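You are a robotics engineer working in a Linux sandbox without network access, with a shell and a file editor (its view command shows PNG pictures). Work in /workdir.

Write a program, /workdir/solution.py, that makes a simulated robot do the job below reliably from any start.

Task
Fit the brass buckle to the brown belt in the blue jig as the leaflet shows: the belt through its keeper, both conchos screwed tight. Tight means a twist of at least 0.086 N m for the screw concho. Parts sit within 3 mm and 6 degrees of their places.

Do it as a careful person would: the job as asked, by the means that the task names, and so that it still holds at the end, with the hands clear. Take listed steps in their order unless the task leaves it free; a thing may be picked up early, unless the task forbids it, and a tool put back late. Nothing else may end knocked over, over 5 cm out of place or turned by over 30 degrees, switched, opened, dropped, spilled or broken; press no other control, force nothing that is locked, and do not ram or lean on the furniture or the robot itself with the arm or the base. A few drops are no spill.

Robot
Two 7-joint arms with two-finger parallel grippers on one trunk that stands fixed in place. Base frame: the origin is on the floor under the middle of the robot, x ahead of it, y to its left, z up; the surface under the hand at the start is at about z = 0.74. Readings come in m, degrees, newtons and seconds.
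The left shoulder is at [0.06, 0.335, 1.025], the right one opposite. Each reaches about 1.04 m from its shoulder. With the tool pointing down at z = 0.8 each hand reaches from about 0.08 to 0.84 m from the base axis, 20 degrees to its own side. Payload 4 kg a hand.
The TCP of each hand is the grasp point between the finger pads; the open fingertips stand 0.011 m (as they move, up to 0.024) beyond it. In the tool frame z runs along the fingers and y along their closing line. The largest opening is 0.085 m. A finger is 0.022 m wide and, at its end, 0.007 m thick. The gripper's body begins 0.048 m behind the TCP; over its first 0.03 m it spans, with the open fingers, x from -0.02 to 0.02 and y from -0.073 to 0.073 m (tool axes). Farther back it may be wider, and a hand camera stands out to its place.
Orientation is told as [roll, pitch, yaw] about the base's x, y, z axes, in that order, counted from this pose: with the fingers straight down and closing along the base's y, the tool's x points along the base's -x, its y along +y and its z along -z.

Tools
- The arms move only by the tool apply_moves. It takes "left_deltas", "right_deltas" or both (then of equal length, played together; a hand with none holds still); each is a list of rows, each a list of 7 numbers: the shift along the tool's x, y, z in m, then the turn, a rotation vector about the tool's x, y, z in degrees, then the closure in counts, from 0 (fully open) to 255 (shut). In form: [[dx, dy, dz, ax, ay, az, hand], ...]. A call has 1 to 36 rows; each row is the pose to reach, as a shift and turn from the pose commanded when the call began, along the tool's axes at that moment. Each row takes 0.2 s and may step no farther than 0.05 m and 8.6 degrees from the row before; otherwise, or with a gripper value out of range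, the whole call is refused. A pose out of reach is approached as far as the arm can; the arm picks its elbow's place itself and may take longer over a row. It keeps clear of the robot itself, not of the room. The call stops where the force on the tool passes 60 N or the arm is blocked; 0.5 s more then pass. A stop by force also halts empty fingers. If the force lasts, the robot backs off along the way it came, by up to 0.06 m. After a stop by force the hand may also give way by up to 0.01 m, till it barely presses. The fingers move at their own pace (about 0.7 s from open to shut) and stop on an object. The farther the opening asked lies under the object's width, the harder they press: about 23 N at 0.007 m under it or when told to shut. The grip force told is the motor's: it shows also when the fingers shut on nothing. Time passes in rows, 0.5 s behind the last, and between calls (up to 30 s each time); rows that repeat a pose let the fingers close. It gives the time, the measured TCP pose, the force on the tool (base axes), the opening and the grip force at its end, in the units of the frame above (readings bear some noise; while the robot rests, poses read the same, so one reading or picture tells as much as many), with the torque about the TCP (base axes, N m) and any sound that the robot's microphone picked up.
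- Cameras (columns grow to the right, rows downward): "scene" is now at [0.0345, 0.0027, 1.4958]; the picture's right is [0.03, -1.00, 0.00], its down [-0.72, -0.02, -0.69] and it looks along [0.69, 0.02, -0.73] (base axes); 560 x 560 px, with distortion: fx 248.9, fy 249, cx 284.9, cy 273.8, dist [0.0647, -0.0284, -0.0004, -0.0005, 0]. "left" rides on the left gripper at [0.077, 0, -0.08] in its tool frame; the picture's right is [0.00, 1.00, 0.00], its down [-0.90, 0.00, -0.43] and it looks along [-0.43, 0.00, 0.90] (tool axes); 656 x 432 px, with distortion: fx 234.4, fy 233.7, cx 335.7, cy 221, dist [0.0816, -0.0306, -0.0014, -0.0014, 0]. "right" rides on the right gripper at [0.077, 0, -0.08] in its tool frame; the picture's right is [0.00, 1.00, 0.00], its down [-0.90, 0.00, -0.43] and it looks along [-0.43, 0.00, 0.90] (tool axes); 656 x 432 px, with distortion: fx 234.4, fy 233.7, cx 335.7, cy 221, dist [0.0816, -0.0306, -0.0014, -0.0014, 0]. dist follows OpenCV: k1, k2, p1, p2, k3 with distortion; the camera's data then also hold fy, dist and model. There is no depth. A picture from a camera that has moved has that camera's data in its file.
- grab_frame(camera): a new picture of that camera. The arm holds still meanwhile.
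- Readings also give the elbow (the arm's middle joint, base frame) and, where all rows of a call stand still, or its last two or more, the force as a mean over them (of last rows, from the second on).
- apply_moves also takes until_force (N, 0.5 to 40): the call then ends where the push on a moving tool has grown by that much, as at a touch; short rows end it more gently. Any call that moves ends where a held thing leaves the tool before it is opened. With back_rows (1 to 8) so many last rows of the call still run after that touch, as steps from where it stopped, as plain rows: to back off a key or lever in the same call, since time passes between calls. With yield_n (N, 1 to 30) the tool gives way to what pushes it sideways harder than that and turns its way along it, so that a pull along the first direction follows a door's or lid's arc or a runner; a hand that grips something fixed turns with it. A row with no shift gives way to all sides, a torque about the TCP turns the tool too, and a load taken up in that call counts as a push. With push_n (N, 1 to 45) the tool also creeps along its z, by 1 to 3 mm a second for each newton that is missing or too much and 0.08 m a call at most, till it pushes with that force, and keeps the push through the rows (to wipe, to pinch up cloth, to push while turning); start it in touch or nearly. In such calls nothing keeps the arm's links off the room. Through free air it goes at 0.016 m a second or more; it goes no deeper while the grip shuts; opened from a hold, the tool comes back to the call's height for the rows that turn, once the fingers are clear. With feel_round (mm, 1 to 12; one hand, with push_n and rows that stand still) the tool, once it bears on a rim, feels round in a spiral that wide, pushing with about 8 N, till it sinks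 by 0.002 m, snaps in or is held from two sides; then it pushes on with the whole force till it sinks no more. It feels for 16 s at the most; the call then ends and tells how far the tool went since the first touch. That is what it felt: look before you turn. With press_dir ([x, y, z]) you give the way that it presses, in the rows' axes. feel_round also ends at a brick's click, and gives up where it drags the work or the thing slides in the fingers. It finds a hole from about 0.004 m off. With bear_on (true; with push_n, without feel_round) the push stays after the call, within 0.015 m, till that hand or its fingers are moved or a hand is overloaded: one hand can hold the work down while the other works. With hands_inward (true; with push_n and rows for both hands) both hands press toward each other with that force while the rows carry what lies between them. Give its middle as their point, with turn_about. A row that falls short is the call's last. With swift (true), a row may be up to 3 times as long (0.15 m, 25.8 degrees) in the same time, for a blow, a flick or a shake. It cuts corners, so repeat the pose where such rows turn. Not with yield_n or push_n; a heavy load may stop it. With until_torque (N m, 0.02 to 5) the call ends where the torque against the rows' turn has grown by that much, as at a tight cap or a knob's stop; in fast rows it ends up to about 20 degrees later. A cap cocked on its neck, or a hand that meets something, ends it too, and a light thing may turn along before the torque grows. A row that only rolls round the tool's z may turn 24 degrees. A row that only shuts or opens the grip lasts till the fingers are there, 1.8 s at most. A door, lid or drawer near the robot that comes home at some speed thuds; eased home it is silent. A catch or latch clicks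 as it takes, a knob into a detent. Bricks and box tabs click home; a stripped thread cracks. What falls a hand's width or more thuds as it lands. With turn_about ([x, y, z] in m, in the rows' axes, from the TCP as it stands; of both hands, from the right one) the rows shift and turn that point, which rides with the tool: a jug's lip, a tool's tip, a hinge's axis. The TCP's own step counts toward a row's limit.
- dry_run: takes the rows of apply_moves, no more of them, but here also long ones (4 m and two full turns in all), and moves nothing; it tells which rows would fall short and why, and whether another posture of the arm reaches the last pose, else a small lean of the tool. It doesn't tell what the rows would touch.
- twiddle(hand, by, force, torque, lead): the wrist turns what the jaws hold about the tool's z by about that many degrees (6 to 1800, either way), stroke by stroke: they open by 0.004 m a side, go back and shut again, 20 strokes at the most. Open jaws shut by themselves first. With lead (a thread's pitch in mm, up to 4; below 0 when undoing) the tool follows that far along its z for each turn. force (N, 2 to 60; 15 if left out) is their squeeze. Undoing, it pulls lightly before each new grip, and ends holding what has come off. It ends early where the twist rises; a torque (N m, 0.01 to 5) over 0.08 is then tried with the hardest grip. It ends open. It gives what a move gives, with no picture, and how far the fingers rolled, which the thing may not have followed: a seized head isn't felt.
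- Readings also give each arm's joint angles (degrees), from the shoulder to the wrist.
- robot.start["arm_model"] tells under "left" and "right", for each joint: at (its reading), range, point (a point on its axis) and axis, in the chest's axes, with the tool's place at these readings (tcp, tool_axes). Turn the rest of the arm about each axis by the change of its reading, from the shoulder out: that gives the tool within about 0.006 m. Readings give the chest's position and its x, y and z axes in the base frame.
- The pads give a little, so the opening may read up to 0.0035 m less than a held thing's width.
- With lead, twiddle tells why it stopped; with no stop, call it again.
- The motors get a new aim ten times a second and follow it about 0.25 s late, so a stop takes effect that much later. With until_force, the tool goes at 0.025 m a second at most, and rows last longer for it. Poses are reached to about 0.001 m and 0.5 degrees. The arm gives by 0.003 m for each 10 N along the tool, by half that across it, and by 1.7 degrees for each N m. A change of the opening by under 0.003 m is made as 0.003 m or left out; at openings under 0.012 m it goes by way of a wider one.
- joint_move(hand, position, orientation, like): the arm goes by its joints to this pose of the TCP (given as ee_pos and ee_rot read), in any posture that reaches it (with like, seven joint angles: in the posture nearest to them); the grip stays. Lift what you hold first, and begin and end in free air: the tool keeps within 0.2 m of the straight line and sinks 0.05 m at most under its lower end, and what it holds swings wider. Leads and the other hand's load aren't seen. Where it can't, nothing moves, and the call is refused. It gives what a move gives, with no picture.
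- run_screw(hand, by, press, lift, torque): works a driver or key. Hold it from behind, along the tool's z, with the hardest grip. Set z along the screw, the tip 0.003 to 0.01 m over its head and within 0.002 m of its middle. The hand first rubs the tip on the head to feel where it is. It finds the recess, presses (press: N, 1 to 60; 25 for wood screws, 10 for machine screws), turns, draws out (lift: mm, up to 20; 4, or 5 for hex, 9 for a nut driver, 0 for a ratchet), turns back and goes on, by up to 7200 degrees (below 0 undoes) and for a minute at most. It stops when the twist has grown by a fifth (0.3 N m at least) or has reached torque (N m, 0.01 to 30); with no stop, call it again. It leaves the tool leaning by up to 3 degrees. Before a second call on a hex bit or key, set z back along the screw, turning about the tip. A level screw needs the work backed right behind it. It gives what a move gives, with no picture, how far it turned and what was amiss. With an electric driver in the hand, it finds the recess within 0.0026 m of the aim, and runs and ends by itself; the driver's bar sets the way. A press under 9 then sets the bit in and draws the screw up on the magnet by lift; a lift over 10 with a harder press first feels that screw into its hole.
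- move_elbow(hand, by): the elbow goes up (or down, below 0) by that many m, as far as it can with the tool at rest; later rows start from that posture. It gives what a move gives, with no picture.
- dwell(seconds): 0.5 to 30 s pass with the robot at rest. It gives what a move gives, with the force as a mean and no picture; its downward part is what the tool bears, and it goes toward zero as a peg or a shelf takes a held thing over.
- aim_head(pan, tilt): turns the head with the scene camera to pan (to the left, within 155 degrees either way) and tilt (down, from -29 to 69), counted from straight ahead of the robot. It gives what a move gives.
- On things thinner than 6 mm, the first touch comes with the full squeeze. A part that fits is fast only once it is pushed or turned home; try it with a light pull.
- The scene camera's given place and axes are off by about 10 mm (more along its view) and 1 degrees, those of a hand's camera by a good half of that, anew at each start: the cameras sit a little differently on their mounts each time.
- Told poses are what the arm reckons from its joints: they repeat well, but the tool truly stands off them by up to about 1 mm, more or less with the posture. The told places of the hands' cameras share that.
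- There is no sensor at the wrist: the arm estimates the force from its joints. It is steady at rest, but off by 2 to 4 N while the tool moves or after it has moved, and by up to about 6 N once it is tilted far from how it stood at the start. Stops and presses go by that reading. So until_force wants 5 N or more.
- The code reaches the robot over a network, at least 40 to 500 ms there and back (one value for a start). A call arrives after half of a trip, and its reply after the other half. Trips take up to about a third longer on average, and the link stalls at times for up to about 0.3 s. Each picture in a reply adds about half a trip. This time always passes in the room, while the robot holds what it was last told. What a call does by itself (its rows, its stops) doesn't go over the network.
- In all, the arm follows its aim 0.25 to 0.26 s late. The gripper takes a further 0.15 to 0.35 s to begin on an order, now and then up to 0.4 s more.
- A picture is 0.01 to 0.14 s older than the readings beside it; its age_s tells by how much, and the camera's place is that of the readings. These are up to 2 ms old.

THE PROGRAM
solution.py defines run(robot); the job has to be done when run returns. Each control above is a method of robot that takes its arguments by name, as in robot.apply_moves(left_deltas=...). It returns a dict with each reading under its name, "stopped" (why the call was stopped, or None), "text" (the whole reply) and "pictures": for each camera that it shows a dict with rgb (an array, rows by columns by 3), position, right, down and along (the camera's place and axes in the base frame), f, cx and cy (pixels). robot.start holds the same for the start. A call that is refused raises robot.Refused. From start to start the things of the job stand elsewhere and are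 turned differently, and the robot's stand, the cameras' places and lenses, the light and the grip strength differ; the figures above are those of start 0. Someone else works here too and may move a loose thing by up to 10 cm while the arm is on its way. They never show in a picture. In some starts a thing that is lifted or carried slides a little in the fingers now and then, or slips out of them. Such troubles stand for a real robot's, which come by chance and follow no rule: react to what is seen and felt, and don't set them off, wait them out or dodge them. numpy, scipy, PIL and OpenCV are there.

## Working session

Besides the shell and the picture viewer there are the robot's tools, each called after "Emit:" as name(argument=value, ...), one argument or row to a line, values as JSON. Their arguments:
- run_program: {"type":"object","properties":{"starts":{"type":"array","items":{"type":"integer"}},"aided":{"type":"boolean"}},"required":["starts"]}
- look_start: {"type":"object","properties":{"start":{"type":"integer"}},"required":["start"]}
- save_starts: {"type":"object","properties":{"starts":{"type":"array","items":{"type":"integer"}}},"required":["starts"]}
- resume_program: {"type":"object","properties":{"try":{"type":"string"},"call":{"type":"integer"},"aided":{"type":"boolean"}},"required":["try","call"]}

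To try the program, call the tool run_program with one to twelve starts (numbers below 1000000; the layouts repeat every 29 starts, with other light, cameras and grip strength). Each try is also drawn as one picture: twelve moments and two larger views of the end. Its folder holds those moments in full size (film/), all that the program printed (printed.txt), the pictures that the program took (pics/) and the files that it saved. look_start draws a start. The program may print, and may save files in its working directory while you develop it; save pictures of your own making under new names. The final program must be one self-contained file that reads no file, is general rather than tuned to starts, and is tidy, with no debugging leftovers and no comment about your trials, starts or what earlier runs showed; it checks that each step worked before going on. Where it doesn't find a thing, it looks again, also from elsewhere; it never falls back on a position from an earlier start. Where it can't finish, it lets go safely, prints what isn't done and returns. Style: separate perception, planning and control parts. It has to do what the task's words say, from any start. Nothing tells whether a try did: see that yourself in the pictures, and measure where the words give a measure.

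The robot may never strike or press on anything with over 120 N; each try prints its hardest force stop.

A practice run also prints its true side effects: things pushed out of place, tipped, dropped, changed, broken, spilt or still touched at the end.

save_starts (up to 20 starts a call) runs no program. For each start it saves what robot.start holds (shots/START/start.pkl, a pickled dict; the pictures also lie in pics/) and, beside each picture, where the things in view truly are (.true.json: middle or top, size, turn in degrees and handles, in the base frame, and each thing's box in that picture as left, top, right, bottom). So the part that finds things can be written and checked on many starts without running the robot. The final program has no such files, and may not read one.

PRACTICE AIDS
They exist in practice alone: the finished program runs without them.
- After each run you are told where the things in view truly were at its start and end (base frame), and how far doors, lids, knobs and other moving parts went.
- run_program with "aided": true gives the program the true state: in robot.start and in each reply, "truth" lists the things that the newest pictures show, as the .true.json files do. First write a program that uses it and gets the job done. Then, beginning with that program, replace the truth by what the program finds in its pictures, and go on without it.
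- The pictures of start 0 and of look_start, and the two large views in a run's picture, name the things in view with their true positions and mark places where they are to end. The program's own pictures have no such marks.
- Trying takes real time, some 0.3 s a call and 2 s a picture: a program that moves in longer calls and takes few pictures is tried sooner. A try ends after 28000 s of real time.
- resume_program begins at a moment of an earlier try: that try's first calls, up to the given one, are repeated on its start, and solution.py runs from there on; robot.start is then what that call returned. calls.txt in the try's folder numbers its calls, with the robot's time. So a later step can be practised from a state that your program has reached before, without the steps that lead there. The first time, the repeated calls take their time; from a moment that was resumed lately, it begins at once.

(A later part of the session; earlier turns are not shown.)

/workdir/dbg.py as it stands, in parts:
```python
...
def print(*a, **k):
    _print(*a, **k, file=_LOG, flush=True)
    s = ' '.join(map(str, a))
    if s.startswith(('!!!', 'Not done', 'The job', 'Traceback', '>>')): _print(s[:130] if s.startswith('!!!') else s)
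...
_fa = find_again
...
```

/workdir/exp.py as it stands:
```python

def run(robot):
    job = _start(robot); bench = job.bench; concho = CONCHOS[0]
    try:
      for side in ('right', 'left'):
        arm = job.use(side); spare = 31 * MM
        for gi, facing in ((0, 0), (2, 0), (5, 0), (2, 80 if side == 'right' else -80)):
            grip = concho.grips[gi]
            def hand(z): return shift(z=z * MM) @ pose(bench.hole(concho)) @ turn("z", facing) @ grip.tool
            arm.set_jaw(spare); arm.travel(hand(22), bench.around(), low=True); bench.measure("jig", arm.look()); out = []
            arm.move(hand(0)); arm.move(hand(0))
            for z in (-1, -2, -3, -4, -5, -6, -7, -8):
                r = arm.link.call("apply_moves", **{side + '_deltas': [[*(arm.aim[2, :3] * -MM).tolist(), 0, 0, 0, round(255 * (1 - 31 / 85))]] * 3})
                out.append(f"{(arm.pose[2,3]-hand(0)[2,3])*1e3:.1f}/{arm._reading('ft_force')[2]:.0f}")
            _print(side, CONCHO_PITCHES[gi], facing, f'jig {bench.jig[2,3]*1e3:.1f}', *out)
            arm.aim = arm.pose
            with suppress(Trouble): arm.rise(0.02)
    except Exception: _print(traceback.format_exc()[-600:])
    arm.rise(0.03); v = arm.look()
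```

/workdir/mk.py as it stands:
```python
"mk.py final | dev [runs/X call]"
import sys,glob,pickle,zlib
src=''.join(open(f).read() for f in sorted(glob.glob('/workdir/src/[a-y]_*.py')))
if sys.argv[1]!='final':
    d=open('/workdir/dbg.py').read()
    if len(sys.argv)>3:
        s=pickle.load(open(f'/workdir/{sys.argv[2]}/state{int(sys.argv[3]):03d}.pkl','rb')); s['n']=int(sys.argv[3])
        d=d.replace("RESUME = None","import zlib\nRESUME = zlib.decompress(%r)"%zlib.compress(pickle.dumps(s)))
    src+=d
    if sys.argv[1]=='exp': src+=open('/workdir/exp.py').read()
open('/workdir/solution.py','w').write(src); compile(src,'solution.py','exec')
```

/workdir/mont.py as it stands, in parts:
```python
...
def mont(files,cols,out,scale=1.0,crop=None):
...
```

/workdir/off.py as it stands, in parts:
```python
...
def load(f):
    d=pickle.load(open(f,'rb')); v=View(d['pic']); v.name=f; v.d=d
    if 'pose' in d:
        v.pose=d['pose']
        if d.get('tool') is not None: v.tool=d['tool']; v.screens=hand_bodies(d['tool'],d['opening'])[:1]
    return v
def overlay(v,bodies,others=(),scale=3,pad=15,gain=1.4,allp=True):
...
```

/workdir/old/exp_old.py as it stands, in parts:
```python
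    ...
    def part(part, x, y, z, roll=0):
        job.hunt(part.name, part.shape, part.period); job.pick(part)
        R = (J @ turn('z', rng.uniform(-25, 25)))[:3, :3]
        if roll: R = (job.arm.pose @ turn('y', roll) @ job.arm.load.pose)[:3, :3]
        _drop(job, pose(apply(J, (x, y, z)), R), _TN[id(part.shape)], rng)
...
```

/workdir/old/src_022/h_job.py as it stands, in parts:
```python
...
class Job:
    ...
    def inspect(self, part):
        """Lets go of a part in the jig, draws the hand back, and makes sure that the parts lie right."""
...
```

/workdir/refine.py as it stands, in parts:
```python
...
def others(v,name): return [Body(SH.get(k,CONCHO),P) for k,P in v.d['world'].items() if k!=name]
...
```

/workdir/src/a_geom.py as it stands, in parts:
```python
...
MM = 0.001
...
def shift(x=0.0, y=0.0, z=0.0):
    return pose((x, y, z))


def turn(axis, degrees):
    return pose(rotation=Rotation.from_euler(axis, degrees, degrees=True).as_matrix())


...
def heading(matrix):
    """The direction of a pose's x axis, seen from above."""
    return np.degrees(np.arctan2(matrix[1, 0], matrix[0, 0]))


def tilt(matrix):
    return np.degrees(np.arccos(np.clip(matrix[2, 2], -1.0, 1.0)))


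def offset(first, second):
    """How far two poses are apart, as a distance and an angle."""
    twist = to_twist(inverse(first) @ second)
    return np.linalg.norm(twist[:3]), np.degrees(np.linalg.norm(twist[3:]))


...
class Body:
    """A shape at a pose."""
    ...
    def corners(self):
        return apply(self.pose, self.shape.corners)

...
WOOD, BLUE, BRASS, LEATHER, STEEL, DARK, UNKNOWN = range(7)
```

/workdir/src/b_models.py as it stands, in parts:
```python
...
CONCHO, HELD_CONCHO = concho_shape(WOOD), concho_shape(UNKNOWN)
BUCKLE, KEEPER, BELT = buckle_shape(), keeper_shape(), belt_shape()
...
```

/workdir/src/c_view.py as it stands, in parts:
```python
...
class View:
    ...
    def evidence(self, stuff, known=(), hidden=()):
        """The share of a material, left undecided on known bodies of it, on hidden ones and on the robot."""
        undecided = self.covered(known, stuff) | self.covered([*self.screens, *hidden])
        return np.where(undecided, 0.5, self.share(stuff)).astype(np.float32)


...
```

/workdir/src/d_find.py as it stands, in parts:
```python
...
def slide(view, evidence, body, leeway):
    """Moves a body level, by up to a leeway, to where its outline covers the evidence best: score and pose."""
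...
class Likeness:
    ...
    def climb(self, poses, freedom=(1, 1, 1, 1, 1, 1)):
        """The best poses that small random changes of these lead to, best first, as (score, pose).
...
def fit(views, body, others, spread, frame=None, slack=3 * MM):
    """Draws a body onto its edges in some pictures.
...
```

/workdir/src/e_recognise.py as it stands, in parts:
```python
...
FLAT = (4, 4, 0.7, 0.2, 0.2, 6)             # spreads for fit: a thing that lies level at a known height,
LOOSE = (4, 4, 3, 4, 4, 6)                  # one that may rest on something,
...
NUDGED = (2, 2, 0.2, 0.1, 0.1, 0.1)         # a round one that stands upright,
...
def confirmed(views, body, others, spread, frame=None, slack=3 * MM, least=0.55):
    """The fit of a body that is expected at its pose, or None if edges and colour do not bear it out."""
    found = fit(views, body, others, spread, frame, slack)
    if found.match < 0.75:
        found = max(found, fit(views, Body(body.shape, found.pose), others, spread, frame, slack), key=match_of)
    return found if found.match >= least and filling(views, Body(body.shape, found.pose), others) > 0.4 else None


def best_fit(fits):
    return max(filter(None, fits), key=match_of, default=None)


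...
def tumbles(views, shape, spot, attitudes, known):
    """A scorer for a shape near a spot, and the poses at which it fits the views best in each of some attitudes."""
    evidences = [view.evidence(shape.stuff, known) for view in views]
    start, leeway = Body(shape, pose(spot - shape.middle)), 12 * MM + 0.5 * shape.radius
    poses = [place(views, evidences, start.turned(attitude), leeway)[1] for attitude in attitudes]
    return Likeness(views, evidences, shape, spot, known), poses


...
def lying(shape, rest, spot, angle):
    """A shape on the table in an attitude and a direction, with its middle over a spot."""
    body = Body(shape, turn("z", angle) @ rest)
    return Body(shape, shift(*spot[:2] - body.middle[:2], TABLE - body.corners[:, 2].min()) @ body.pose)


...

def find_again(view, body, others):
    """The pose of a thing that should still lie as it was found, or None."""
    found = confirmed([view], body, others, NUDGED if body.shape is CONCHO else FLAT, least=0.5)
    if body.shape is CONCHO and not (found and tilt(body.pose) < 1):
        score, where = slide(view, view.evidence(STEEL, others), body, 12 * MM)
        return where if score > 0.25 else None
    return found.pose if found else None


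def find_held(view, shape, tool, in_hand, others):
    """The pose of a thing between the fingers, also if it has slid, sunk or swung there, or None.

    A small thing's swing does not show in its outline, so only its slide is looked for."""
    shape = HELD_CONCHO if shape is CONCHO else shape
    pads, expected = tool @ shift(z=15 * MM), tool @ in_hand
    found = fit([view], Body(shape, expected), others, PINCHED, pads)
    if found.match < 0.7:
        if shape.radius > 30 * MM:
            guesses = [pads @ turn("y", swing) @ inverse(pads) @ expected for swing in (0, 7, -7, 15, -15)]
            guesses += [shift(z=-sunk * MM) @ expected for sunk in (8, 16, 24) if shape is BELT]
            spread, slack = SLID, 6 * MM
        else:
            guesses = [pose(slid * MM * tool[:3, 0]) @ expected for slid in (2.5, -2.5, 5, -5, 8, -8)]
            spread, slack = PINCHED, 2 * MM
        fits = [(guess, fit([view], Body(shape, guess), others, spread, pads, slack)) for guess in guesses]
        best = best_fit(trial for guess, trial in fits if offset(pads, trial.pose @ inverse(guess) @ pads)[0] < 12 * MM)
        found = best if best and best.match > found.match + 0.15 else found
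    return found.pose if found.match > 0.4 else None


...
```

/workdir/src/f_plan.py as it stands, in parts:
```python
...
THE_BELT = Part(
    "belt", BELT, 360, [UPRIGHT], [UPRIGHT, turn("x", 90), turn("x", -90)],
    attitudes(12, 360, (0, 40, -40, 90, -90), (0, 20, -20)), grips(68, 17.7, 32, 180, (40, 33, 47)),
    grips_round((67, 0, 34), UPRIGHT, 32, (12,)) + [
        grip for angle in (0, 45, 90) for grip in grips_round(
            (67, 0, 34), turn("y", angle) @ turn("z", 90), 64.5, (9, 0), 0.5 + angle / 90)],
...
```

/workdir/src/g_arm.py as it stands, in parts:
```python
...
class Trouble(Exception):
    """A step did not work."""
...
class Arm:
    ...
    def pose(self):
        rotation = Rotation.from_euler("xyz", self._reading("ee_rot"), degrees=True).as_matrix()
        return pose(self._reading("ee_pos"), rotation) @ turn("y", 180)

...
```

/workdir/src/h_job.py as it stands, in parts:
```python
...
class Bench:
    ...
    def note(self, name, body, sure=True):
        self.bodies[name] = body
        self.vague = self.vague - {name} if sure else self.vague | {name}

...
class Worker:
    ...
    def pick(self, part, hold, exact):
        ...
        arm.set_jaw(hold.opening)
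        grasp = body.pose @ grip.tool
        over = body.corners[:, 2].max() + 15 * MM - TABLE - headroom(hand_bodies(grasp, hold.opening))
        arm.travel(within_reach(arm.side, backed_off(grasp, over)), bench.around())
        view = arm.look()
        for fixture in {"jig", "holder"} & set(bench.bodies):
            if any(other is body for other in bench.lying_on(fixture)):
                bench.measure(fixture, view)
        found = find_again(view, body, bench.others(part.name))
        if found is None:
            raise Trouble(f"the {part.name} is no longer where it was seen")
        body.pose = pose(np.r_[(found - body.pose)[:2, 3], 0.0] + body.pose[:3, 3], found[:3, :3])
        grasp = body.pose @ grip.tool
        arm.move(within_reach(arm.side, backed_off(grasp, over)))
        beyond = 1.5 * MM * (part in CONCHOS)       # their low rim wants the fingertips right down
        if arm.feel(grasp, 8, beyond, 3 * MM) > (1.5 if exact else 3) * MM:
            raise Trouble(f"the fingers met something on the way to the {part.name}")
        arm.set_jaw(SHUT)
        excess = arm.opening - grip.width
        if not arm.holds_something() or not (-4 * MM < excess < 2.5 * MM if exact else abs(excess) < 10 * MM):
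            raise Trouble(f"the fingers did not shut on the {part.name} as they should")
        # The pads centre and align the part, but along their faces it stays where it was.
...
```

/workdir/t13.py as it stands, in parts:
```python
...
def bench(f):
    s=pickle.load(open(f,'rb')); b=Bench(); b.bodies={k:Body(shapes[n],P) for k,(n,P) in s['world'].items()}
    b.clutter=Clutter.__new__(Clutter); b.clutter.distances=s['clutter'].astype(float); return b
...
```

View /workdir/runs/040_start43/film.png

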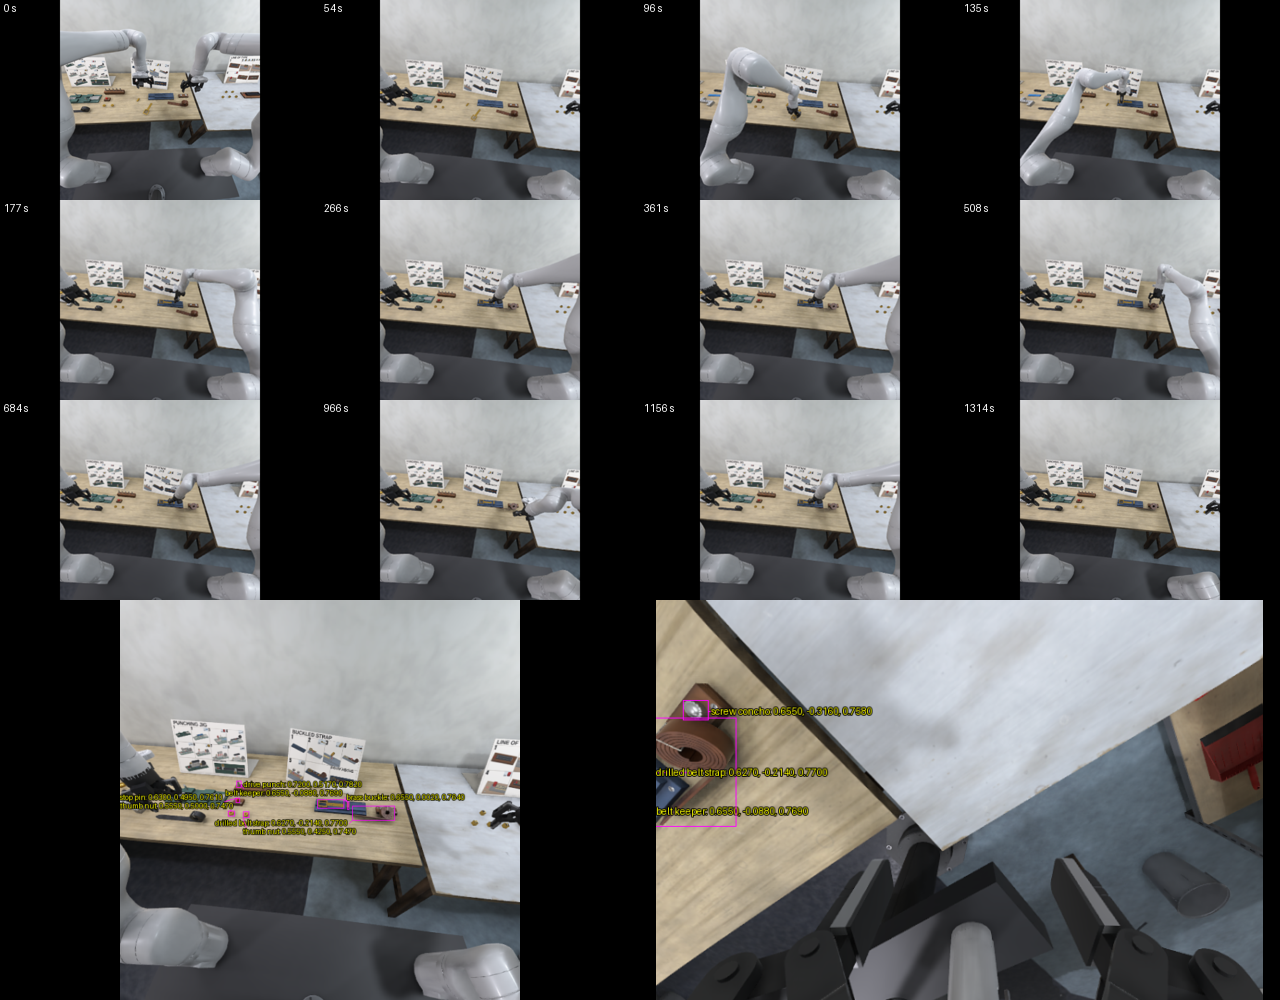

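```bash
cd /workdir && cat > t27.py <<'E'
from refine import *
ims=[]
P=None
for n in (112,114,116,118,123):
    v=load(f'runs/040_start43/v{n}.pkl')
    if P is None: P=load('runs/040_start43/v123.pkl').d['world']['belt']
    ims.append(overlay(v,[Body(BELT,P)],others(v,'belt'),scale=3,pad=25))
print([ (t['name'],t['centre'],t['yaw'],t.get('tilt'),t.get('size')) for t in v.d['truth'] if 'belt' in t['name']])
import inspect; print(inspect.signature(mont))
cv2.imwrite('v/m.png',mont(ims,3) if False else np.vstack([np.hstack([cv2.resize(i,(600,420)) for i in (ims+[ims[0]*0])[k:k+3]]) for k in (0,3)]))
E
OMP_NUM_THREADS=1 python3 t27.py
```

```text
[('belt keeper', [0.655, -0.088, 0.769], 89.0, 0, [0.012, 0.039, 0.015]), ('drilled belt strap', [0.627, -0.214, 0.77], -92.0, 60, [0.199, 0.032, 0.066])]
(files, cols, out, scale=1.0, crop=None)
```

View /workdir/v/m.png

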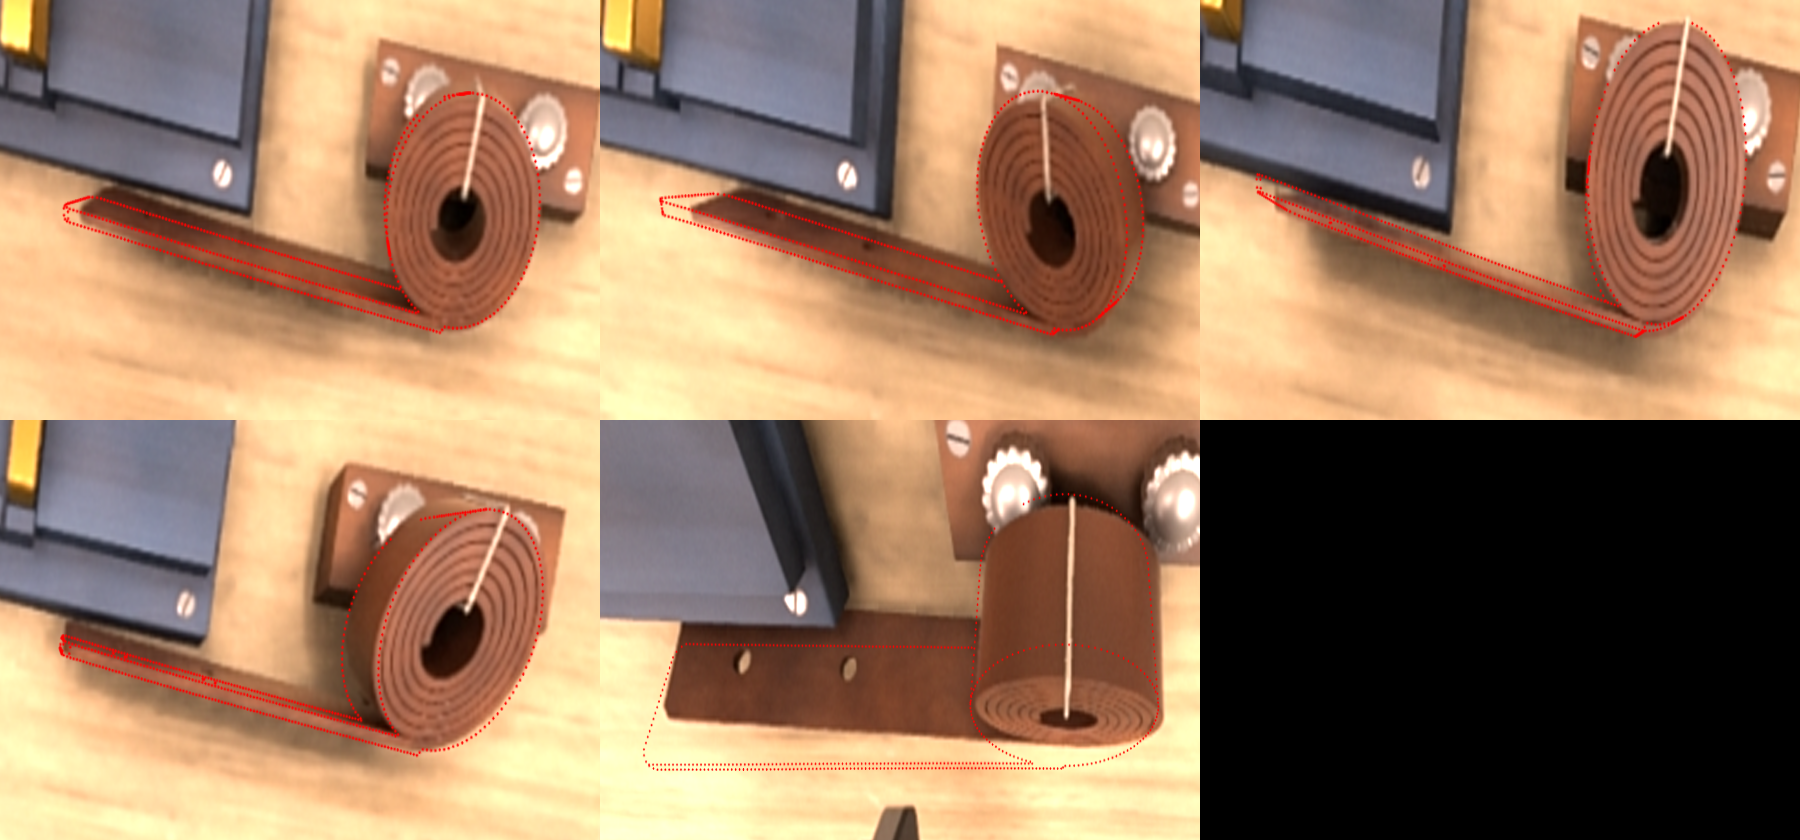

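```bash
cd /workdir && cat drops.py; cat t11.py | head -40; cat > t28.py <<'E'
from refine import *
V=[load(f'runs/040_start43/v{n}.pkl') for n in (112,114,116,118)]; last=load('runs/040_start43/v123.pkl')
known=others(V[0],'belt'); P=last.d['world']['belt']; spot=np.array([.605,-.239,.758])
L,poses=tumbles(V,BELT,spot,THE_BELT.tumbles,known)
def rep(n,Q): 
    b=Body(BELT,Q); print(n,f"t{tilt(Q):.1f} h{heading(Q):.1f} pitch{np.degrees(np.arcsin(Q[2,0])):.1f} mid{(b.middle*1e3).round(1)} low{b.corners[:,2].min()*1e3:.1f} like{L(Q):.3f}")
rep('chosen',P)
for s,Q in L.climb(poses):
    rep('climb',Q); f=confirmed(V,Body(BELT,Q),known,LOOSE,least=0.1); rep(f'  fit m{f.match:.2f}',f.pose)
for sg in (1,-1):
  T=lying(BELT,turn('x',60*sg),np.array([.627,-.214,0]),-92).pose
  rep('true',T); f=fit(V,Body(BELT,T),known,LOOSE); rep(f'  fit m{f.match:.2f}',f.pose)
for Q in (P,):
    print('slide',slide(last,last.evidence(LEATHER,known),Body(BELT,Q),12*MM)[0])
    for sl in (3,6,10):
        f=fit([last],Body(BELT,Q),known,LOOSE,None,sl*MM); rep(f'last m{f.match:.2f}',f.pose)
        f=fit(V+[last],Body(BELT,Q),known,LOOSE,None,sl*MM); rep(f'all m{f.match:.2f}',f.pose)
E
OMP_NUM_THREADS=1 python3 t28.py
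```

```text
"the recorded drops"
from refine import *
import re
def drops(runs=('021','022')):
    for r in runs:
        for d in sorted(glob.glob(f'runs/{r}_*')):
            for l in open(d+'/log.txt'):
                m=re.match(r'>> DROP (.*?) (\[.*?\]) (.*)',l)
                if m and m[3]!='None':
                    name={v:k for k,v in TN.items()}[m[1]]
                    yield d[5:],name,[f'{d}/v{n:03d}.pkl' for n in eval(m[2])],eval(m[3])
from drops import *
ims=[]
for d,name,fs,t in drops():
    if name=='concho' and (t[0][2]>0.76 or d=='022_start12'):
        for f in (fs[1],fs[-1]):
            v=load(f); p=tuple(map(float,v.project(np.array(t[0]))[0]))
            def c(im): return cv2.resize(cv2.getRectSubPix(np.float32(im),(48,48),p),None,fx=4,fy=4,interpolation=cv2.INTER_CUBIC)
            g=lambda x: np.repeat(np.clip(x*255,0,255).astype(np.uint8)[...,None],3,2)
            L=np.log(v.rgb[...,1]+8)
            ims+=[np.clip(c(v.rgb)*1.1,0,255).astype(np.uint8)[:,:,::-1],g(c(v.share(STEEL))),g(c(v.tints[...,1])*1.6+0.75),g(c(v.tints[...,2])*0.6+0.7)]
mont(ims,8,'v/m.png',0.95)
chosen t70.3 h-90.8 pitch-2.7 mid[ 622.4 -212.9  773.3] low744.0 like0.571
climb t66.9 h-91.6 pitch0.2 mid[ 624.4 -213.8  767. ] low739.0 like0.641
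  fit m0.63 t68.6 h-90.9 pitch-2.0 mid[ 622.6 -212.9  772.7] low743.3 like0.590
climb t66.9 h-91.6 pitch0.2 mid[ 624.4 -213.4  767. ] low739.0 like0.638
  fit m0.64 t69.5 h-90.9 pitch-2.3 mid[ 622.6 -212.9  772.8] low743.6 like0.583
climb t66.3 h-90.9 pitch-1.0 mid[ 624.1 -213.6  767.6] low738.6 like0.633
  fit m0.58 t64.5 h-91.1 pitch-0.4 mid[ 623.4 -213.2  770.5] low741.4 like0.617
climb t63.5 h-91.1 pitch-0.5 mid[ 624.1 -213.4  769.2] low739.5 like0.626
  fit m0.56 t63.5 h-91.3 pitch-0.1 mid[ 623.8 -213.3  770.1] low741.0 like0.615
true t60.0 h-92.0 pitch0.0 mid[ 627.  -214.   770.3] low740.0 like-0.274
  fit m0.26 t60.6 h-91.3 pitch-0.4 mid[ 625.3 -213.3  771.3] low740.8 like-0.284
true t60.0 h-92.0 pitch0.0 mid[ 627.  -214.   770.3] low740.0 like0.459
  fit m0.50 t62.8 h-91.9 pitch0.4 mid[ 625.  -213.2  770. ] low740.0 like0.578
slide 0.689059317111969
last m0.59 t62.3 h-90.4 pitch-1.6 mid[ 624.  -214.6  774.3] low742.9 like0.557
all m0.55 t72.2 h-90.8 pitch-2.6 mid[ 622.1 -213.   773.1] low744.8 like0.549
last m0.47 t57.8 h-89.6 pitch-3.6 mid[ 623.4 -214.8  773.5] low738.2 like0.545
all m0.41 t66.8 h-91.0 pitch-2.1 mid[ 623.  -213.9  772.8] low742.7 like0.598
last m0.96 t60.7 h-91.6 pitch-0.5 mid[ 624.7 -215.1  771.1] low740.5 like0.554
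all m0.51 t62.8 h-90.7 pitch-1.6 mid[ 623.1 -213.4  773.2] low742.0 like0.590
```

```bash
cd /workdir && python3 - <<'E'
p='src/e_recognise.py'; s=open(p).read()
a=s.index('def find_again('); b=s.index('def find_held(')
s=s[:a]+'''def find_again(view, body, others, exact):
    """The pose of a thing that should still lie as it was found, or None; exact rules out that it leans otherwise."""
    is_concho = body.shape is CONCHO
    found = confirmed([view], body, others, NUDGED if is_concho else FLAT, least=0.5)
    if found and not (is_concho and tilt(body.pose) > 1):
        return shift(z=body.pose[2, 3] - found.pose[2, 3]) @ found.pose
    if not is_concho:
        if exact:
            return None
        found = best_fit(confirmed([view], body, others, LOOSE, slack=slack * MM, least=0.6) for slack in (4, 10))
        if found:
            return found.pose
    score, where = slide(view, view.evidence(body.shape.stuff, others), body, 12 * MM)
    return where if score > (0.25 if is_concho else 0.55) else None


'''+s[b:]
open(p,'w').write(s)
p='src/h_job.py'; s=open(p).read()
s=s.replace('''        found = find_again(view, body, bench.others(part.name))
        if found is None:
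            raise Trouble(f"the {part.name} is no longer where it was seen")
        body.pose = pose(np.r_[(found - body.pose)[:2, 3], 0.0] + body.pose[:3, 3], found[:3, :3])
        grasp = body.pose @ grip.tool
''','''        found = find_again(view, body, bench.others(part.name), exact)
        if found is None:
            raise Trouble(f"the {part.name} is no longer where it was seen")
        if offset(body.pose, found)[1] > 6:
            bench.note(part.name, Body(part.shape, found))
            raise Trouble(f"the {part.name} lies otherwise than it seemed")
        body.pose, grasp = found, found @ grip.tool
''')
open(p,'w').write(s)
p='dbg.py'; s=open(p).read()
s=s.replace("def find_again(view, body, others):\n    r = _fa(view, body, others);","def find_again(view, body, others, exact):\n    r = _fa(view, body, others, exact);")
open(p,'w').write(s)
E
python3 mk.py dev runs/040_start43 120
```

```text
(no output)
```

Emit:
resume_program(
  try="040_start43",
  call=120,
  aided=true,
)

```text
start 43: the program ran to its end; ended at 834 s after 176 calls; force stops 0; side effects: none; picture: runs/041_start43/film.png
truly, at the start (base frame, m): brass buckle middle [0.51, 0.078, 0.744], turned -25.0 degrees; belt keeper middle [0.615, 0.189, 0.747], turned 64.0 degrees; drilled belt strap middle [0.551, -0.211, 0.773], turned -102.0 degrees; screw concho middle [0.655, -0.264, 0.758], turned -90.0 degrees; screw concho middle [0.655, -0.316, 0.758], turned -90.0 degrees; brass buckle prong middle [0.47, 0.097, 0.751], turned to -0.0 degrees (shut 0.0, open 75.0); buckle leaflet middle [0.889, 0.065, 0.873], turned -101.0 degrees; drive punch middle [0.72, 0.373, 0.782], turned -90.0 degrees; thumb nut middle [0.555, 0.425, 0.747], turned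 -90.0 degrees; drive punch middle [0.72, 0.409, 0.782], turned -90.0 degrees
truly, at the end (base frame, m): brass buckle middle [0.655, 0.002, 0.765], turned -90.0 degrees; belt keeper middle [0.655, -0.088, 0.769], turned 90.0 degrees; drilled belt strap middle [0.655, -0.08, 0.797], turned -89.0 degrees; screw concho middle [0.655, -0.008, 0.77], turned 122.0 degrees; screw concho middle [0.655, -0.052, 0.77], turned -18.0 degrees; thumb nut middle [0.555, 0.5, 0.747], turned -90.0 degrees; thumb nut middle [0.555, 0.425, 0.747], turned -90.0 degrees; stop pin middle [0.63, 0.495, 0.761], turned -90.0 degrees; drive punch middle [0.72, 0.517, 0.782], turned -90.0 degrees
truly, parts that move: brass buckle prong turns from 0 (shut) to 75 (open) degrees: -0 at the start, -0 to -0 on the way, -0 at the end
!!! TROUBLE at 123: the belt lies otherwise than it seemed
!!! TROUBLE at 176: stopped in row 15 (right hand): the held thing left the tool; the commanded pose is now the measured one
!!! TROUBLE at 202: stopped in row 10 (left hand): the held thing left the tool; the commanded pose is now the measured one
The job is done.
```

```bash
cd /workdir && python3 mk.py dev; cp -r src old/src_042
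```

```text
(no output)
```

Emit:
run_program(
  starts=[58,59,60,61,62,63,64,65,66,67],
  aided=true,
)

```text
start 58: the program ran to its end; ended at 562 s after 190 calls; force stops 0; side effects: none; picture: runs/042_start58/film.png
truly, at the start (base frame, m): brass buckle middle [0.561, 0.2, 0.744], turned -167.0 degrees; belt keeper middle [0.662, 0.275, 0.747], turned 11.0 degrees; drilled belt strap middle [0.511, -0.033, 0.773], turned -110.0 degrees; screw concho middle [0.705, -0.214, 0.758], turned -90.0 degrees; screw concho middle [0.705, -0.266, 0.758], turned -90.0 degrees; brass buckle prong middle [0.604, 0.21, 0.751], turned to -0.0 degrees (shut 0.0, open 75.0)
truly, at the end (base frame, m): brass buckle middle [0.706, 0.052, 0.765], turned -90.0 degrees; belt keeper middle [0.705, -0.038, 0.769], turned -90.0 degrees; drilled belt strap middle [0.704, -0.03, 0.797], turned -90.0 degrees; screw concho middle [0.706, 0.042, 0.77], turned 47.0 degrees; thumb nut middle [0.605, 0.55, 0.747], turned -90.0 degrees; thumb nut middle [0.605, 0.475, 0.747], turned -90.0 degrees; drive punch middle [0.77, 0.567, 0.782], turned -90.0 degrees
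truly, parts that move: brass buckle prong turns from 0 (shut) to 75 (open) degrees: -0 at the start, -0 to -0 on the way, -0 at the end
The job is done.

start 59: the program ran to its end; ended at 699 s after 213 calls; force stops 0; side effects: none; picture: runs/042_start59/film.png
truly, at the start (base frame, m): brass buckle middle [0.51, 0.246, 0.744], turned 137.0 degrees; belt keeper middle [0.571, 0.377, 0.747], turned 123.0 degrees; drilled belt strap middle [0.487, 0.052, 0.773], turned -107.0 degrees; screw concho middle [0.655, -0.114, 0.758], turned -90.0 degrees; screw concho middle [0.655, -0.166, 0.758], turned -90.0 degrees; brass buckle prong middle [0.543, 0.216, 0.751], turned to -0.0 degrees (shut 0.0, open 75.0); thumb nut middle [0.555, 0.575, 0.747], turned -90.0 degrees; drive punch middle [0.72, 0.523, 0.782], turned -90.0 degrees
truly, at the end (base frame, m): brass buckle middle [0.655, 0.152, 0.765], turned -90.0 degrees; belt keeper middle [0.655, 0.062, 0.769], turned 90.0 degrees; drilled belt strap middle [0.655, 0.07, 0.797], turned -90.0 degrees; screw concho middle [0.655, 0.142, 0.77], turned -10.0 degrees; screw concho middle [0.655, 0.098, 0.77], turned -22.0 degrees; thumb nut middle [0.555, 0.575, 0.747], turned -90.0 degrees; thumb nut middle [0.555, 0.65, 0.747], turned -90.0 degrees; stop pin middle [0.63, 0.645, 0.761], turned -90.0 degrees; drive punch middle [0.72, 0.559, 0.782], turned -90.0 degrees; drive punch middle [0.72, 0.595, 0.782], turned -90.0 degrees; drive punch middle [0.72, 0.523, 0.782], turned -90.0 degrees; drive punch middle [0.72, 0.631, 0.782], turned -90.0 degrees; drive punch middle [0.72, 0.667, 0.782], turned -90.0 degrees
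truly, parts that move: brass buckle prong turns from 0 (shut) to 75 (open) degrees: -0 at the start, -0 to -0 on the way, -0 at the end
The job is done.

start 60: the program ran to its end; ended at 596 s after 195 calls; force stops 0; side effects: none; picture: runs/042_start60/film.png
truly, at the start (base frame, m): brass buckle middle [0.568, 0.056, 0.744], turned -41.0 degrees; belt keeper middle [0.718, 0.087, 0.747], turned 38.0 degrees; drilled belt strap middle [0.565, -0.249, 0.773], turned -111.0 degrees; screw concho middle [0.705, -0.314, 0.758], turned -90.0 degrees; screw concho middle [0.705, -0.366, 0.758], turned -90.0 degrees; brass buckle prong middle [0.535, 0.085, 0.751], turned to -0.0 degrees (shut 0.0, open 75.0)
truly, at the end (base frame, m): brass buckle middle [0.705, -0.048, 0.765], turned -89.0 degrees; belt keeper middle [0.705, -0.137, 0.769], turned 90.0 degrees; drilled belt strap middle [0.706, -0.13, 0.797], turned -90.0 degrees; screw concho middle [0.705, -0.102, 0.77], turned 39.0 degrees; thumb nut middle [0.605, 0.45, 0.747], turned -90.0 degrees; thumb nut middle [0.605, 0.375, 0.747], turned -90.0 degrees; stop pin middle [0.68, 0.445, 0.761], turned -90.0 degrees; drive punch middle [0.77, 0.467, 0.782], turned -90.0 degrees; drive punch middle [0.77, 0.431, 0.782], turned -90.0 degrees
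truly, parts that move: brass buckle prong turns from 0 (shut) to 75 (open) degrees: -0 at the start, -0 to -0 on the way, -0 at the end
The job is done.

start 61: the program ran to its end; ended at 787 s after 260 calls; force stops 0; side effects: none; picture: runs/042_start61/film.png
truly, at the start (base frame, m): brass buckle middle [0.788, 0.283, 0.744], turned -172.0 degrees; belt keeper middle [0.583, 0.129, 0.747], turned 67.0 degrees; drilled belt strap middle [0.561, -0.13, 0.773], turned -124.0 degrees; screw concho middle [0.705, -0.214, 0.758], turned -90.0 degrees; screw concho middle [0.705, -0.266, 0.758], turned -90.0 degrees
truly, at the end (base frame, m): brass buckle middle [0.705, 0.052, 0.765], turned -89.0 degrees; belt keeper middle [0.705, -0.038, 0.769], turned 90.0 degrees; drilled belt strap middle [0.705, -0.03, 0.797], turned -90.0 degrees; screw concho middle [0.705, 0.042, 0.77], turned 152.0 degrees; screw concho middle [0.705, -0.002, 0.77], turned 20.0 degrees; thumb nut middle [0.605, 0.55, 0.747], turned -90.0 degrees; thumb nut middle [0.605, 0.475, 0.747], turned -90.0 degrees; stop pin middle [0.68, 0.545, 0.761], turned -90.0 degrees; drive punch middle [0.77, 0.567, 0.782], turned -90.0 degrees; drive punch middle [0.77, 0.531, 0.782], turned -90.0 degrees; drive punch middle [0.77, 0.495, 0.782], turned -90.0 degrees; drive punch middle [0.77, 0.459, 0.782], turned -90.0 degrees
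truly, parts that move: brass buckle prong turns from 0 (shut) to 75 (open) degrees: -0 at the start, -0 to -0 on the way, -0 at the end
!!! TROUBLE at 117: stopped in row 15 (right hand): the held thing left the tool; the commanded pose is now the measured one
The job is done.

start 62: the program ran to its end; ended at 648 s after 230 calls; force stops 0; side effects: none; picture: runs/042_start62/film.png
truly, at the start (base frame, m): brass buckle middle [0.537, 0.115, 0.744], turned -80.0 degrees; belt keeper middle [0.79, -0.019, 0.747], turned -94.0 degrees; drilled belt strap middle [0.547, -0.123, 0.773], turned -123.0 degrees; screw concho middle [0.705, -0.214, 0.758], turned -90.0 degrees; screw concho middle [0.705, -0.266, 0.758], turned -90.0 degrees; brass buckle prong middle [0.529, 0.159, 0.751], turned to -0.0 degrees (shut 0.0, open 75.0); thumb nut middle [0.605, 0.475, 0.747], turned -90.0 degrees; drive punch middle [0.77, 0.423, 0.782], turned -90.0 degrees; drive punch middle [0.77, 0.459, 0.782], turned -90.0 degrees
truly, at the end (base frame, m): brass buckle middle [0.705, 0.052, 0.765], turned -90.0 degrees; belt keeper middle [0.705, -0.038, 0.769], turned -91.0 degrees; drilled belt strap middle [0.705, -0.031, 0.797], turned -90.0 degrees; screw concho middle [0.705, 0.042, 0.77], turned 8.0 degrees; screw concho middle [0.705, -0.002, 0.77], turned 21.0 degrees; thumb nut middle [0.605, 0.55, 0.747], turned -90.0 degrees; thumb nut middle [0.605, 0.475, 0.747], turned -90.0 degrees
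truly, parts that move: brass buckle prong turns from 0 (shut) to 75 (open) degrees: -0 at the start, -0 to -0 on the way, -0 at the end
The job is done.

start 63: the program ran to its end; ended at 649 s after 207 calls; force stops 0; side effects: none; picture: runs/042_start63/film.png
truly, at the start (base frame, m): brass buckle middle [0.642, 0.261, 0.744], turned -13.0 degrees; belt keeper middle [0.592, 0.013, 0.747], turned -21.0 degrees; drilled belt strap middle [0.606, -0.135, 0.773], turned -88.0 degrees; screw concho middle [0.705, -0.164, 0.758], turned -90.0 degrees; screw concho middle [0.705, -0.216, 0.758], turned -90.0 degrees; brass buckle prong middle [0.598, 0.271, 0.751], turned to -0.0 degrees (shut 0.0, open 75.0); thumb nut middle [0.605, 0.525, 0.747], turned -90.0 degrees
truly, at the end (base frame, m): brass buckle middle [0.705, 0.102, 0.765], turned -89.0 degrees; belt keeper middle [0.705, 0.012, 0.769], turned -90.0 degrees; drilled belt strap middle [0.706, 0.02, 0.797], turned -90.0 degrees; screw concho middle [0.705, 0.092, 0.77], turned -65.0 degrees; screw concho middle [0.705, 0.048, 0.77], turned 19.0 degrees; thumb nut middle [0.605, 0.525, 0.747], turned -90.0 degrees; thumb nut middle [0.605, 0.6, 0.747], turned -90.0 degrees; stop pin middle [0.68, 0.595, 0.761], turned -90.0 degrees; drive punch middle [0.77, 0.545, 0.782], turned -90.0 degrees; drive punch middle [0.77, 0.581, 0.782], turned -90.0 degrees; drive punch middle [0.77, 0.509, 0.782], turned -90.0 degrees; drive punch middle [0.77, 0.617, 0.782], turned -90.0 degrees; drive punch middle [0.77, 0.473, 0.782], turned -90.0 degrees
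truly, parts that move: brass buckle prong turns from 0 (shut) to 75 (open) degrees: -0 at the start, -0 to -0 on the way, -0 at the end
The job is done.

start 64: the program ran to its end; ended at 1695 s after 751 calls; force stops 0; side effects: bk buckle is still touched; picture: runs/042_start64/film.png
truly, at the start (base frame, m): brass buckle middle [0.582, 0.287, 0.744], turned -28.0 degrees; belt keeper middle [0.714, 0.263, 0.747], turned 82.0 degrees; drilled belt strap middle [0.637, 0.077, 0.773], turned -73.0 degrees; screw concho middle [0.755, -0.164, 0.758], turned -90.0 degrees; screw concho middle [0.755, -0.216, 0.758], turned -90.0 degrees; brass buckle prong middle [0.543, 0.308, 0.751], turned to -0.0 degrees (shut 0.0, open 75.0); thumb nut middle [0.655, 0.525, 0.747], turned -90.0 degrees
truly, at the end (base frame, m): brass buckle middle [0.754, -0.001, 0.774], turned 90.0 degrees; belt keeper middle [0.714, 0.263, 0.747], turned 82.0 degrees; drilled belt strap middle [0.637, 0.077, 0.773], turned -73.0 degrees; screw concho middle [0.755, -0.164, 0.758], turned -90.0 degrees; screw concho middle [0.755, -0.216, 0.758], turned -90.0 degrees; brass buckle prong middle [0.754, -0.045, 0.78], turned to -0.0 degrees (shut 0.0, open 75.0); buckle leaflet middle [0.952, 0.125, 0.873], turned -72.0 degrees; thumb nut middle [0.655, 0.525, 0.747], turned -90.0 degrees; thumb nut middle [0.655, 0.6, 0.747], turned -90.0 degrees; stop pin middle [0.73, 0.595, 0.761], turned -90.0 degrees
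truly, parts that move: brass buckle prong turns from 0 (shut) to 75 (open) degrees: -0 at the start, -0 to -0 on the way, -0 at the end
!!! TROUBLE at 72: the buckle did not go down into its place
!!! TROUBLE at 109: the buckle did not go down into its place
!!! TROUBLE at 147: the buckle did not go down into its place
!!! TROUBLE at 185: the buckle did not go down into its place
!!! TROUBLE at 223: the buckle did not go down into its place
!!! TROUBLE at 261: the buckle did not go down into its place
!!! TROUBLE at 300: the buckle did not go down into its place
!!! TROUBLE at 338: the buckle did not go down into its place
!!! TROUBLE at 376: the buckle did not go down into its place
!!! TROUBLE at 414: the buckle did not go down into its place
!!! TROUBLE at 452: the buckle did not go down into its place
!!! TROUBLE at 490: the buckle did not go down into its place
!!! TROUBLE at 528: the buckle did not go down into its place
!!! TROUBLE at 566: the buckle did not go down into its place
!!! TROUBLE at 604: the buckle did not go down into its place
!!! TROUBLE at 642: the buckle did not go down into its place
!!! TROUBLE at 680: the buckle did not go down into its place
!!! TROUBLE at 718: the buckle did not go down into its place

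start 65: the program ran to its end; ended at 896 s after 329 calls; force stops 0; side effects: none; picture: runs/042_start65/film.png
truly, at the start (base frame, m): brass buckle middle [0.556, 0.232, 0.744], turned 147.0 degrees; belt keeper middle [0.675, 0.296, 0.747], turned 88.0 degrees; drilled belt strap middle [0.564, -0.014, 0.773], turned -81.0 degrees; screw concho middle [0.705, -0.164, 0.758], turned -90.0 degrees; screw concho middle [0.705, -0.216, 0.758], turned -90.0 degrees; brass buckle prong middle [0.593, 0.207, 0.751], turned to -0.0 degrees (shut 0.0, open 75.0); thumb nut middle [0.605, 0.525, 0.747], turned -90.0 degrees; drive punch middle [0.77, 0.473, 0.782], turned -90.0 degrees
truly, at the end (base frame, m): brass buckle middle [0.705, 0.102, 0.765], turned -90.0 degrees; belt keeper middle [0.705, 0.012, 0.769], turned 90.0 degrees; drilled belt strap middle [0.706, 0.02, 0.797], turned -90.0 degrees; screw concho middle [0.705, 0.092, 0.77], turned 28.0 degrees; thumb nut middle [0.605, 0.525, 0.747], turned -90.0 degrees; thumb nut middle [0.605, 0.6, 0.747], turned -90.0 degrees; drive punch middle [0.77, 0.509, 0.782], turned -90.0 degrees; drive punch middle [0.77, 0.617, 0.782], turned -90.0 degrees
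truly, parts that move: brass buckle prong turns from 0 (shut) to 75 (open) degrees: -0 at the start, -0 to -0 on the way, -0 at the end
!!! TROUBLE at 46: stopped in row 13 (left hand): the held thing left the tool; the commanded pose is now the measured one
!!! TROUBLE at 69: stopped in row 9 (left hand): the held thing left the tool; the commanded pose is now the measured one
!!! TROUBLE at 92: stopped in row 12 (left hand): the held thing left the tool; the commanded pose is now the measured one
!!! TROUBLE at 107: stopped in row 17 (left hand): the held thing left the tool; the commanded pose is now the measured one
The job is done.

start 66: the program ran to its end; ended at 577 s after 192 calls; force stops 0; side effects: none; picture: runs/042_start66/film.png
truly, at the start (base frame, m): brass buckle middle [0.538, 0.258, 0.744], turned -36.0 degrees; belt keeper middle [0.614, 0.373, 0.747], turned -28.0 degrees; drilled belt strap middle [0.549, 0.074, 0.773], turned -78.0 degrees; screw concho middle [0.705, -0.114, 0.758], turned -90.0 degrees; screw concho middle [0.705, -0.166, 0.758], turned -90.0 degrees; brass buckle prong middle [0.502, 0.284, 0.751], turned to -0.0 degrees (shut 0.0, open 75.0); thumb nut middle [0.605, 0.575, 0.747], turned -90.0 degrees
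truly, at the end (base frame, m): brass buckle middle [0.705, 0.152, 0.765], turned -90.0 degrees; belt keeper middle [0.705, 0.062, 0.769], turned -89.0 degrees; drilled belt strap middle [0.706, 0.07, 0.797], turned -89.0 degrees; screw concho middle [0.705, 0.142, 0.77], turned -12.0 degrees; screw concho middle [0.705, 0.098, 0.77], turned 25.0 degrees; thumb nut middle [0.605, 0.575, 0.747], turned -90.0 degrees; thumb nut middle [0.605, 0.65, 0.747], turned -90.0 degrees; stop pin middle [0.68, 0.645, 0.761], turned -90.0 degrees; drive punch middle [0.77, 0.559, 0.782], turned -90.0 degrees; drive punch middle [0.77, 0.595, 0.782], turned -90.0 degrees; drive punch middle [0.77, 0.523, 0.782], turned -90.0 degrees; drive punch middle [0.77, 0.631, 0.782], turned -90.0 degrees; drive punch middle [0.77, 0.667, 0.782], turned -90.0 degrees
truly, parts that move: brass buckle prong turns from 0 (shut) to 75 (open) degrees: -0 at the start, -0 to -0 on the way, -0 at the end
The job is done.

start 67: the program ran to its end; ended at 595 s after 190 calls; force stops 0; side effects: none; picture: runs/042_start67/film.png
truly, at the start (base frame, m): brass buckle middle [0.56, 0.357, 0.744], turned -178.0 degrees; belt keeper middle [0.521, 0.167, 0.747], turned 173.0 degrees; drilled belt strap middle [0.504, -0.01, 0.773], turned -96.0 degrees; screw concho middle [0.705, -0.164, 0.758], turned -90.0 degrees; screw concho middle [0.705, -0.216, 0.758], turned -90.0 degrees; brass buckle prong middle [0.605, 0.359, 0.751], turned to -0.0 degrees (shut 0.0, open 75.0)
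truly, at the end (base frame, m): brass buckle middle [0.705, 0.102, 0.765], turned -90.0 degrees; belt keeper middle [0.705, 0.012, 0.769], turned -90.0 degrees; drilled belt strap middle [0.705, 0.02, 0.797], turned -90.0 degrees; screw concho middle [0.705, 0.092, 0.77], turned 46.0 degrees; screw concho middle [0.705, 0.048, 0.77], turned 42.0 degrees; thumb nut middle [0.605, 0.525, 0.747], turned -90.0 degrees; thumb nut middle [0.605, 0.6, 0.747], turned -90.0 degrees; stop pin middle [0.68, 0.595, 0.761], turned -90.0 degrees; drive punch middle [0.77, 0.545, 0.782], turned -90.0 degrees; drive punch middle [0.77, 0.581, 0.782], turned -90.0 degrees; drive punch middle [0.77, 0.509, 0.782], turned -90.0 degrees; drive punch middle [0.77, 0.617, 0.782], turned -90.0 degrees; drive punch middle [0.77, 0.473, 0.782], turned -90.0 degrees
truly, parts that move: brass buckle prong turns from 0 (shut) to 75 (open) degrees: -0 at the start, -0 to -0 on the way, -0 at the end
The job is done.
```

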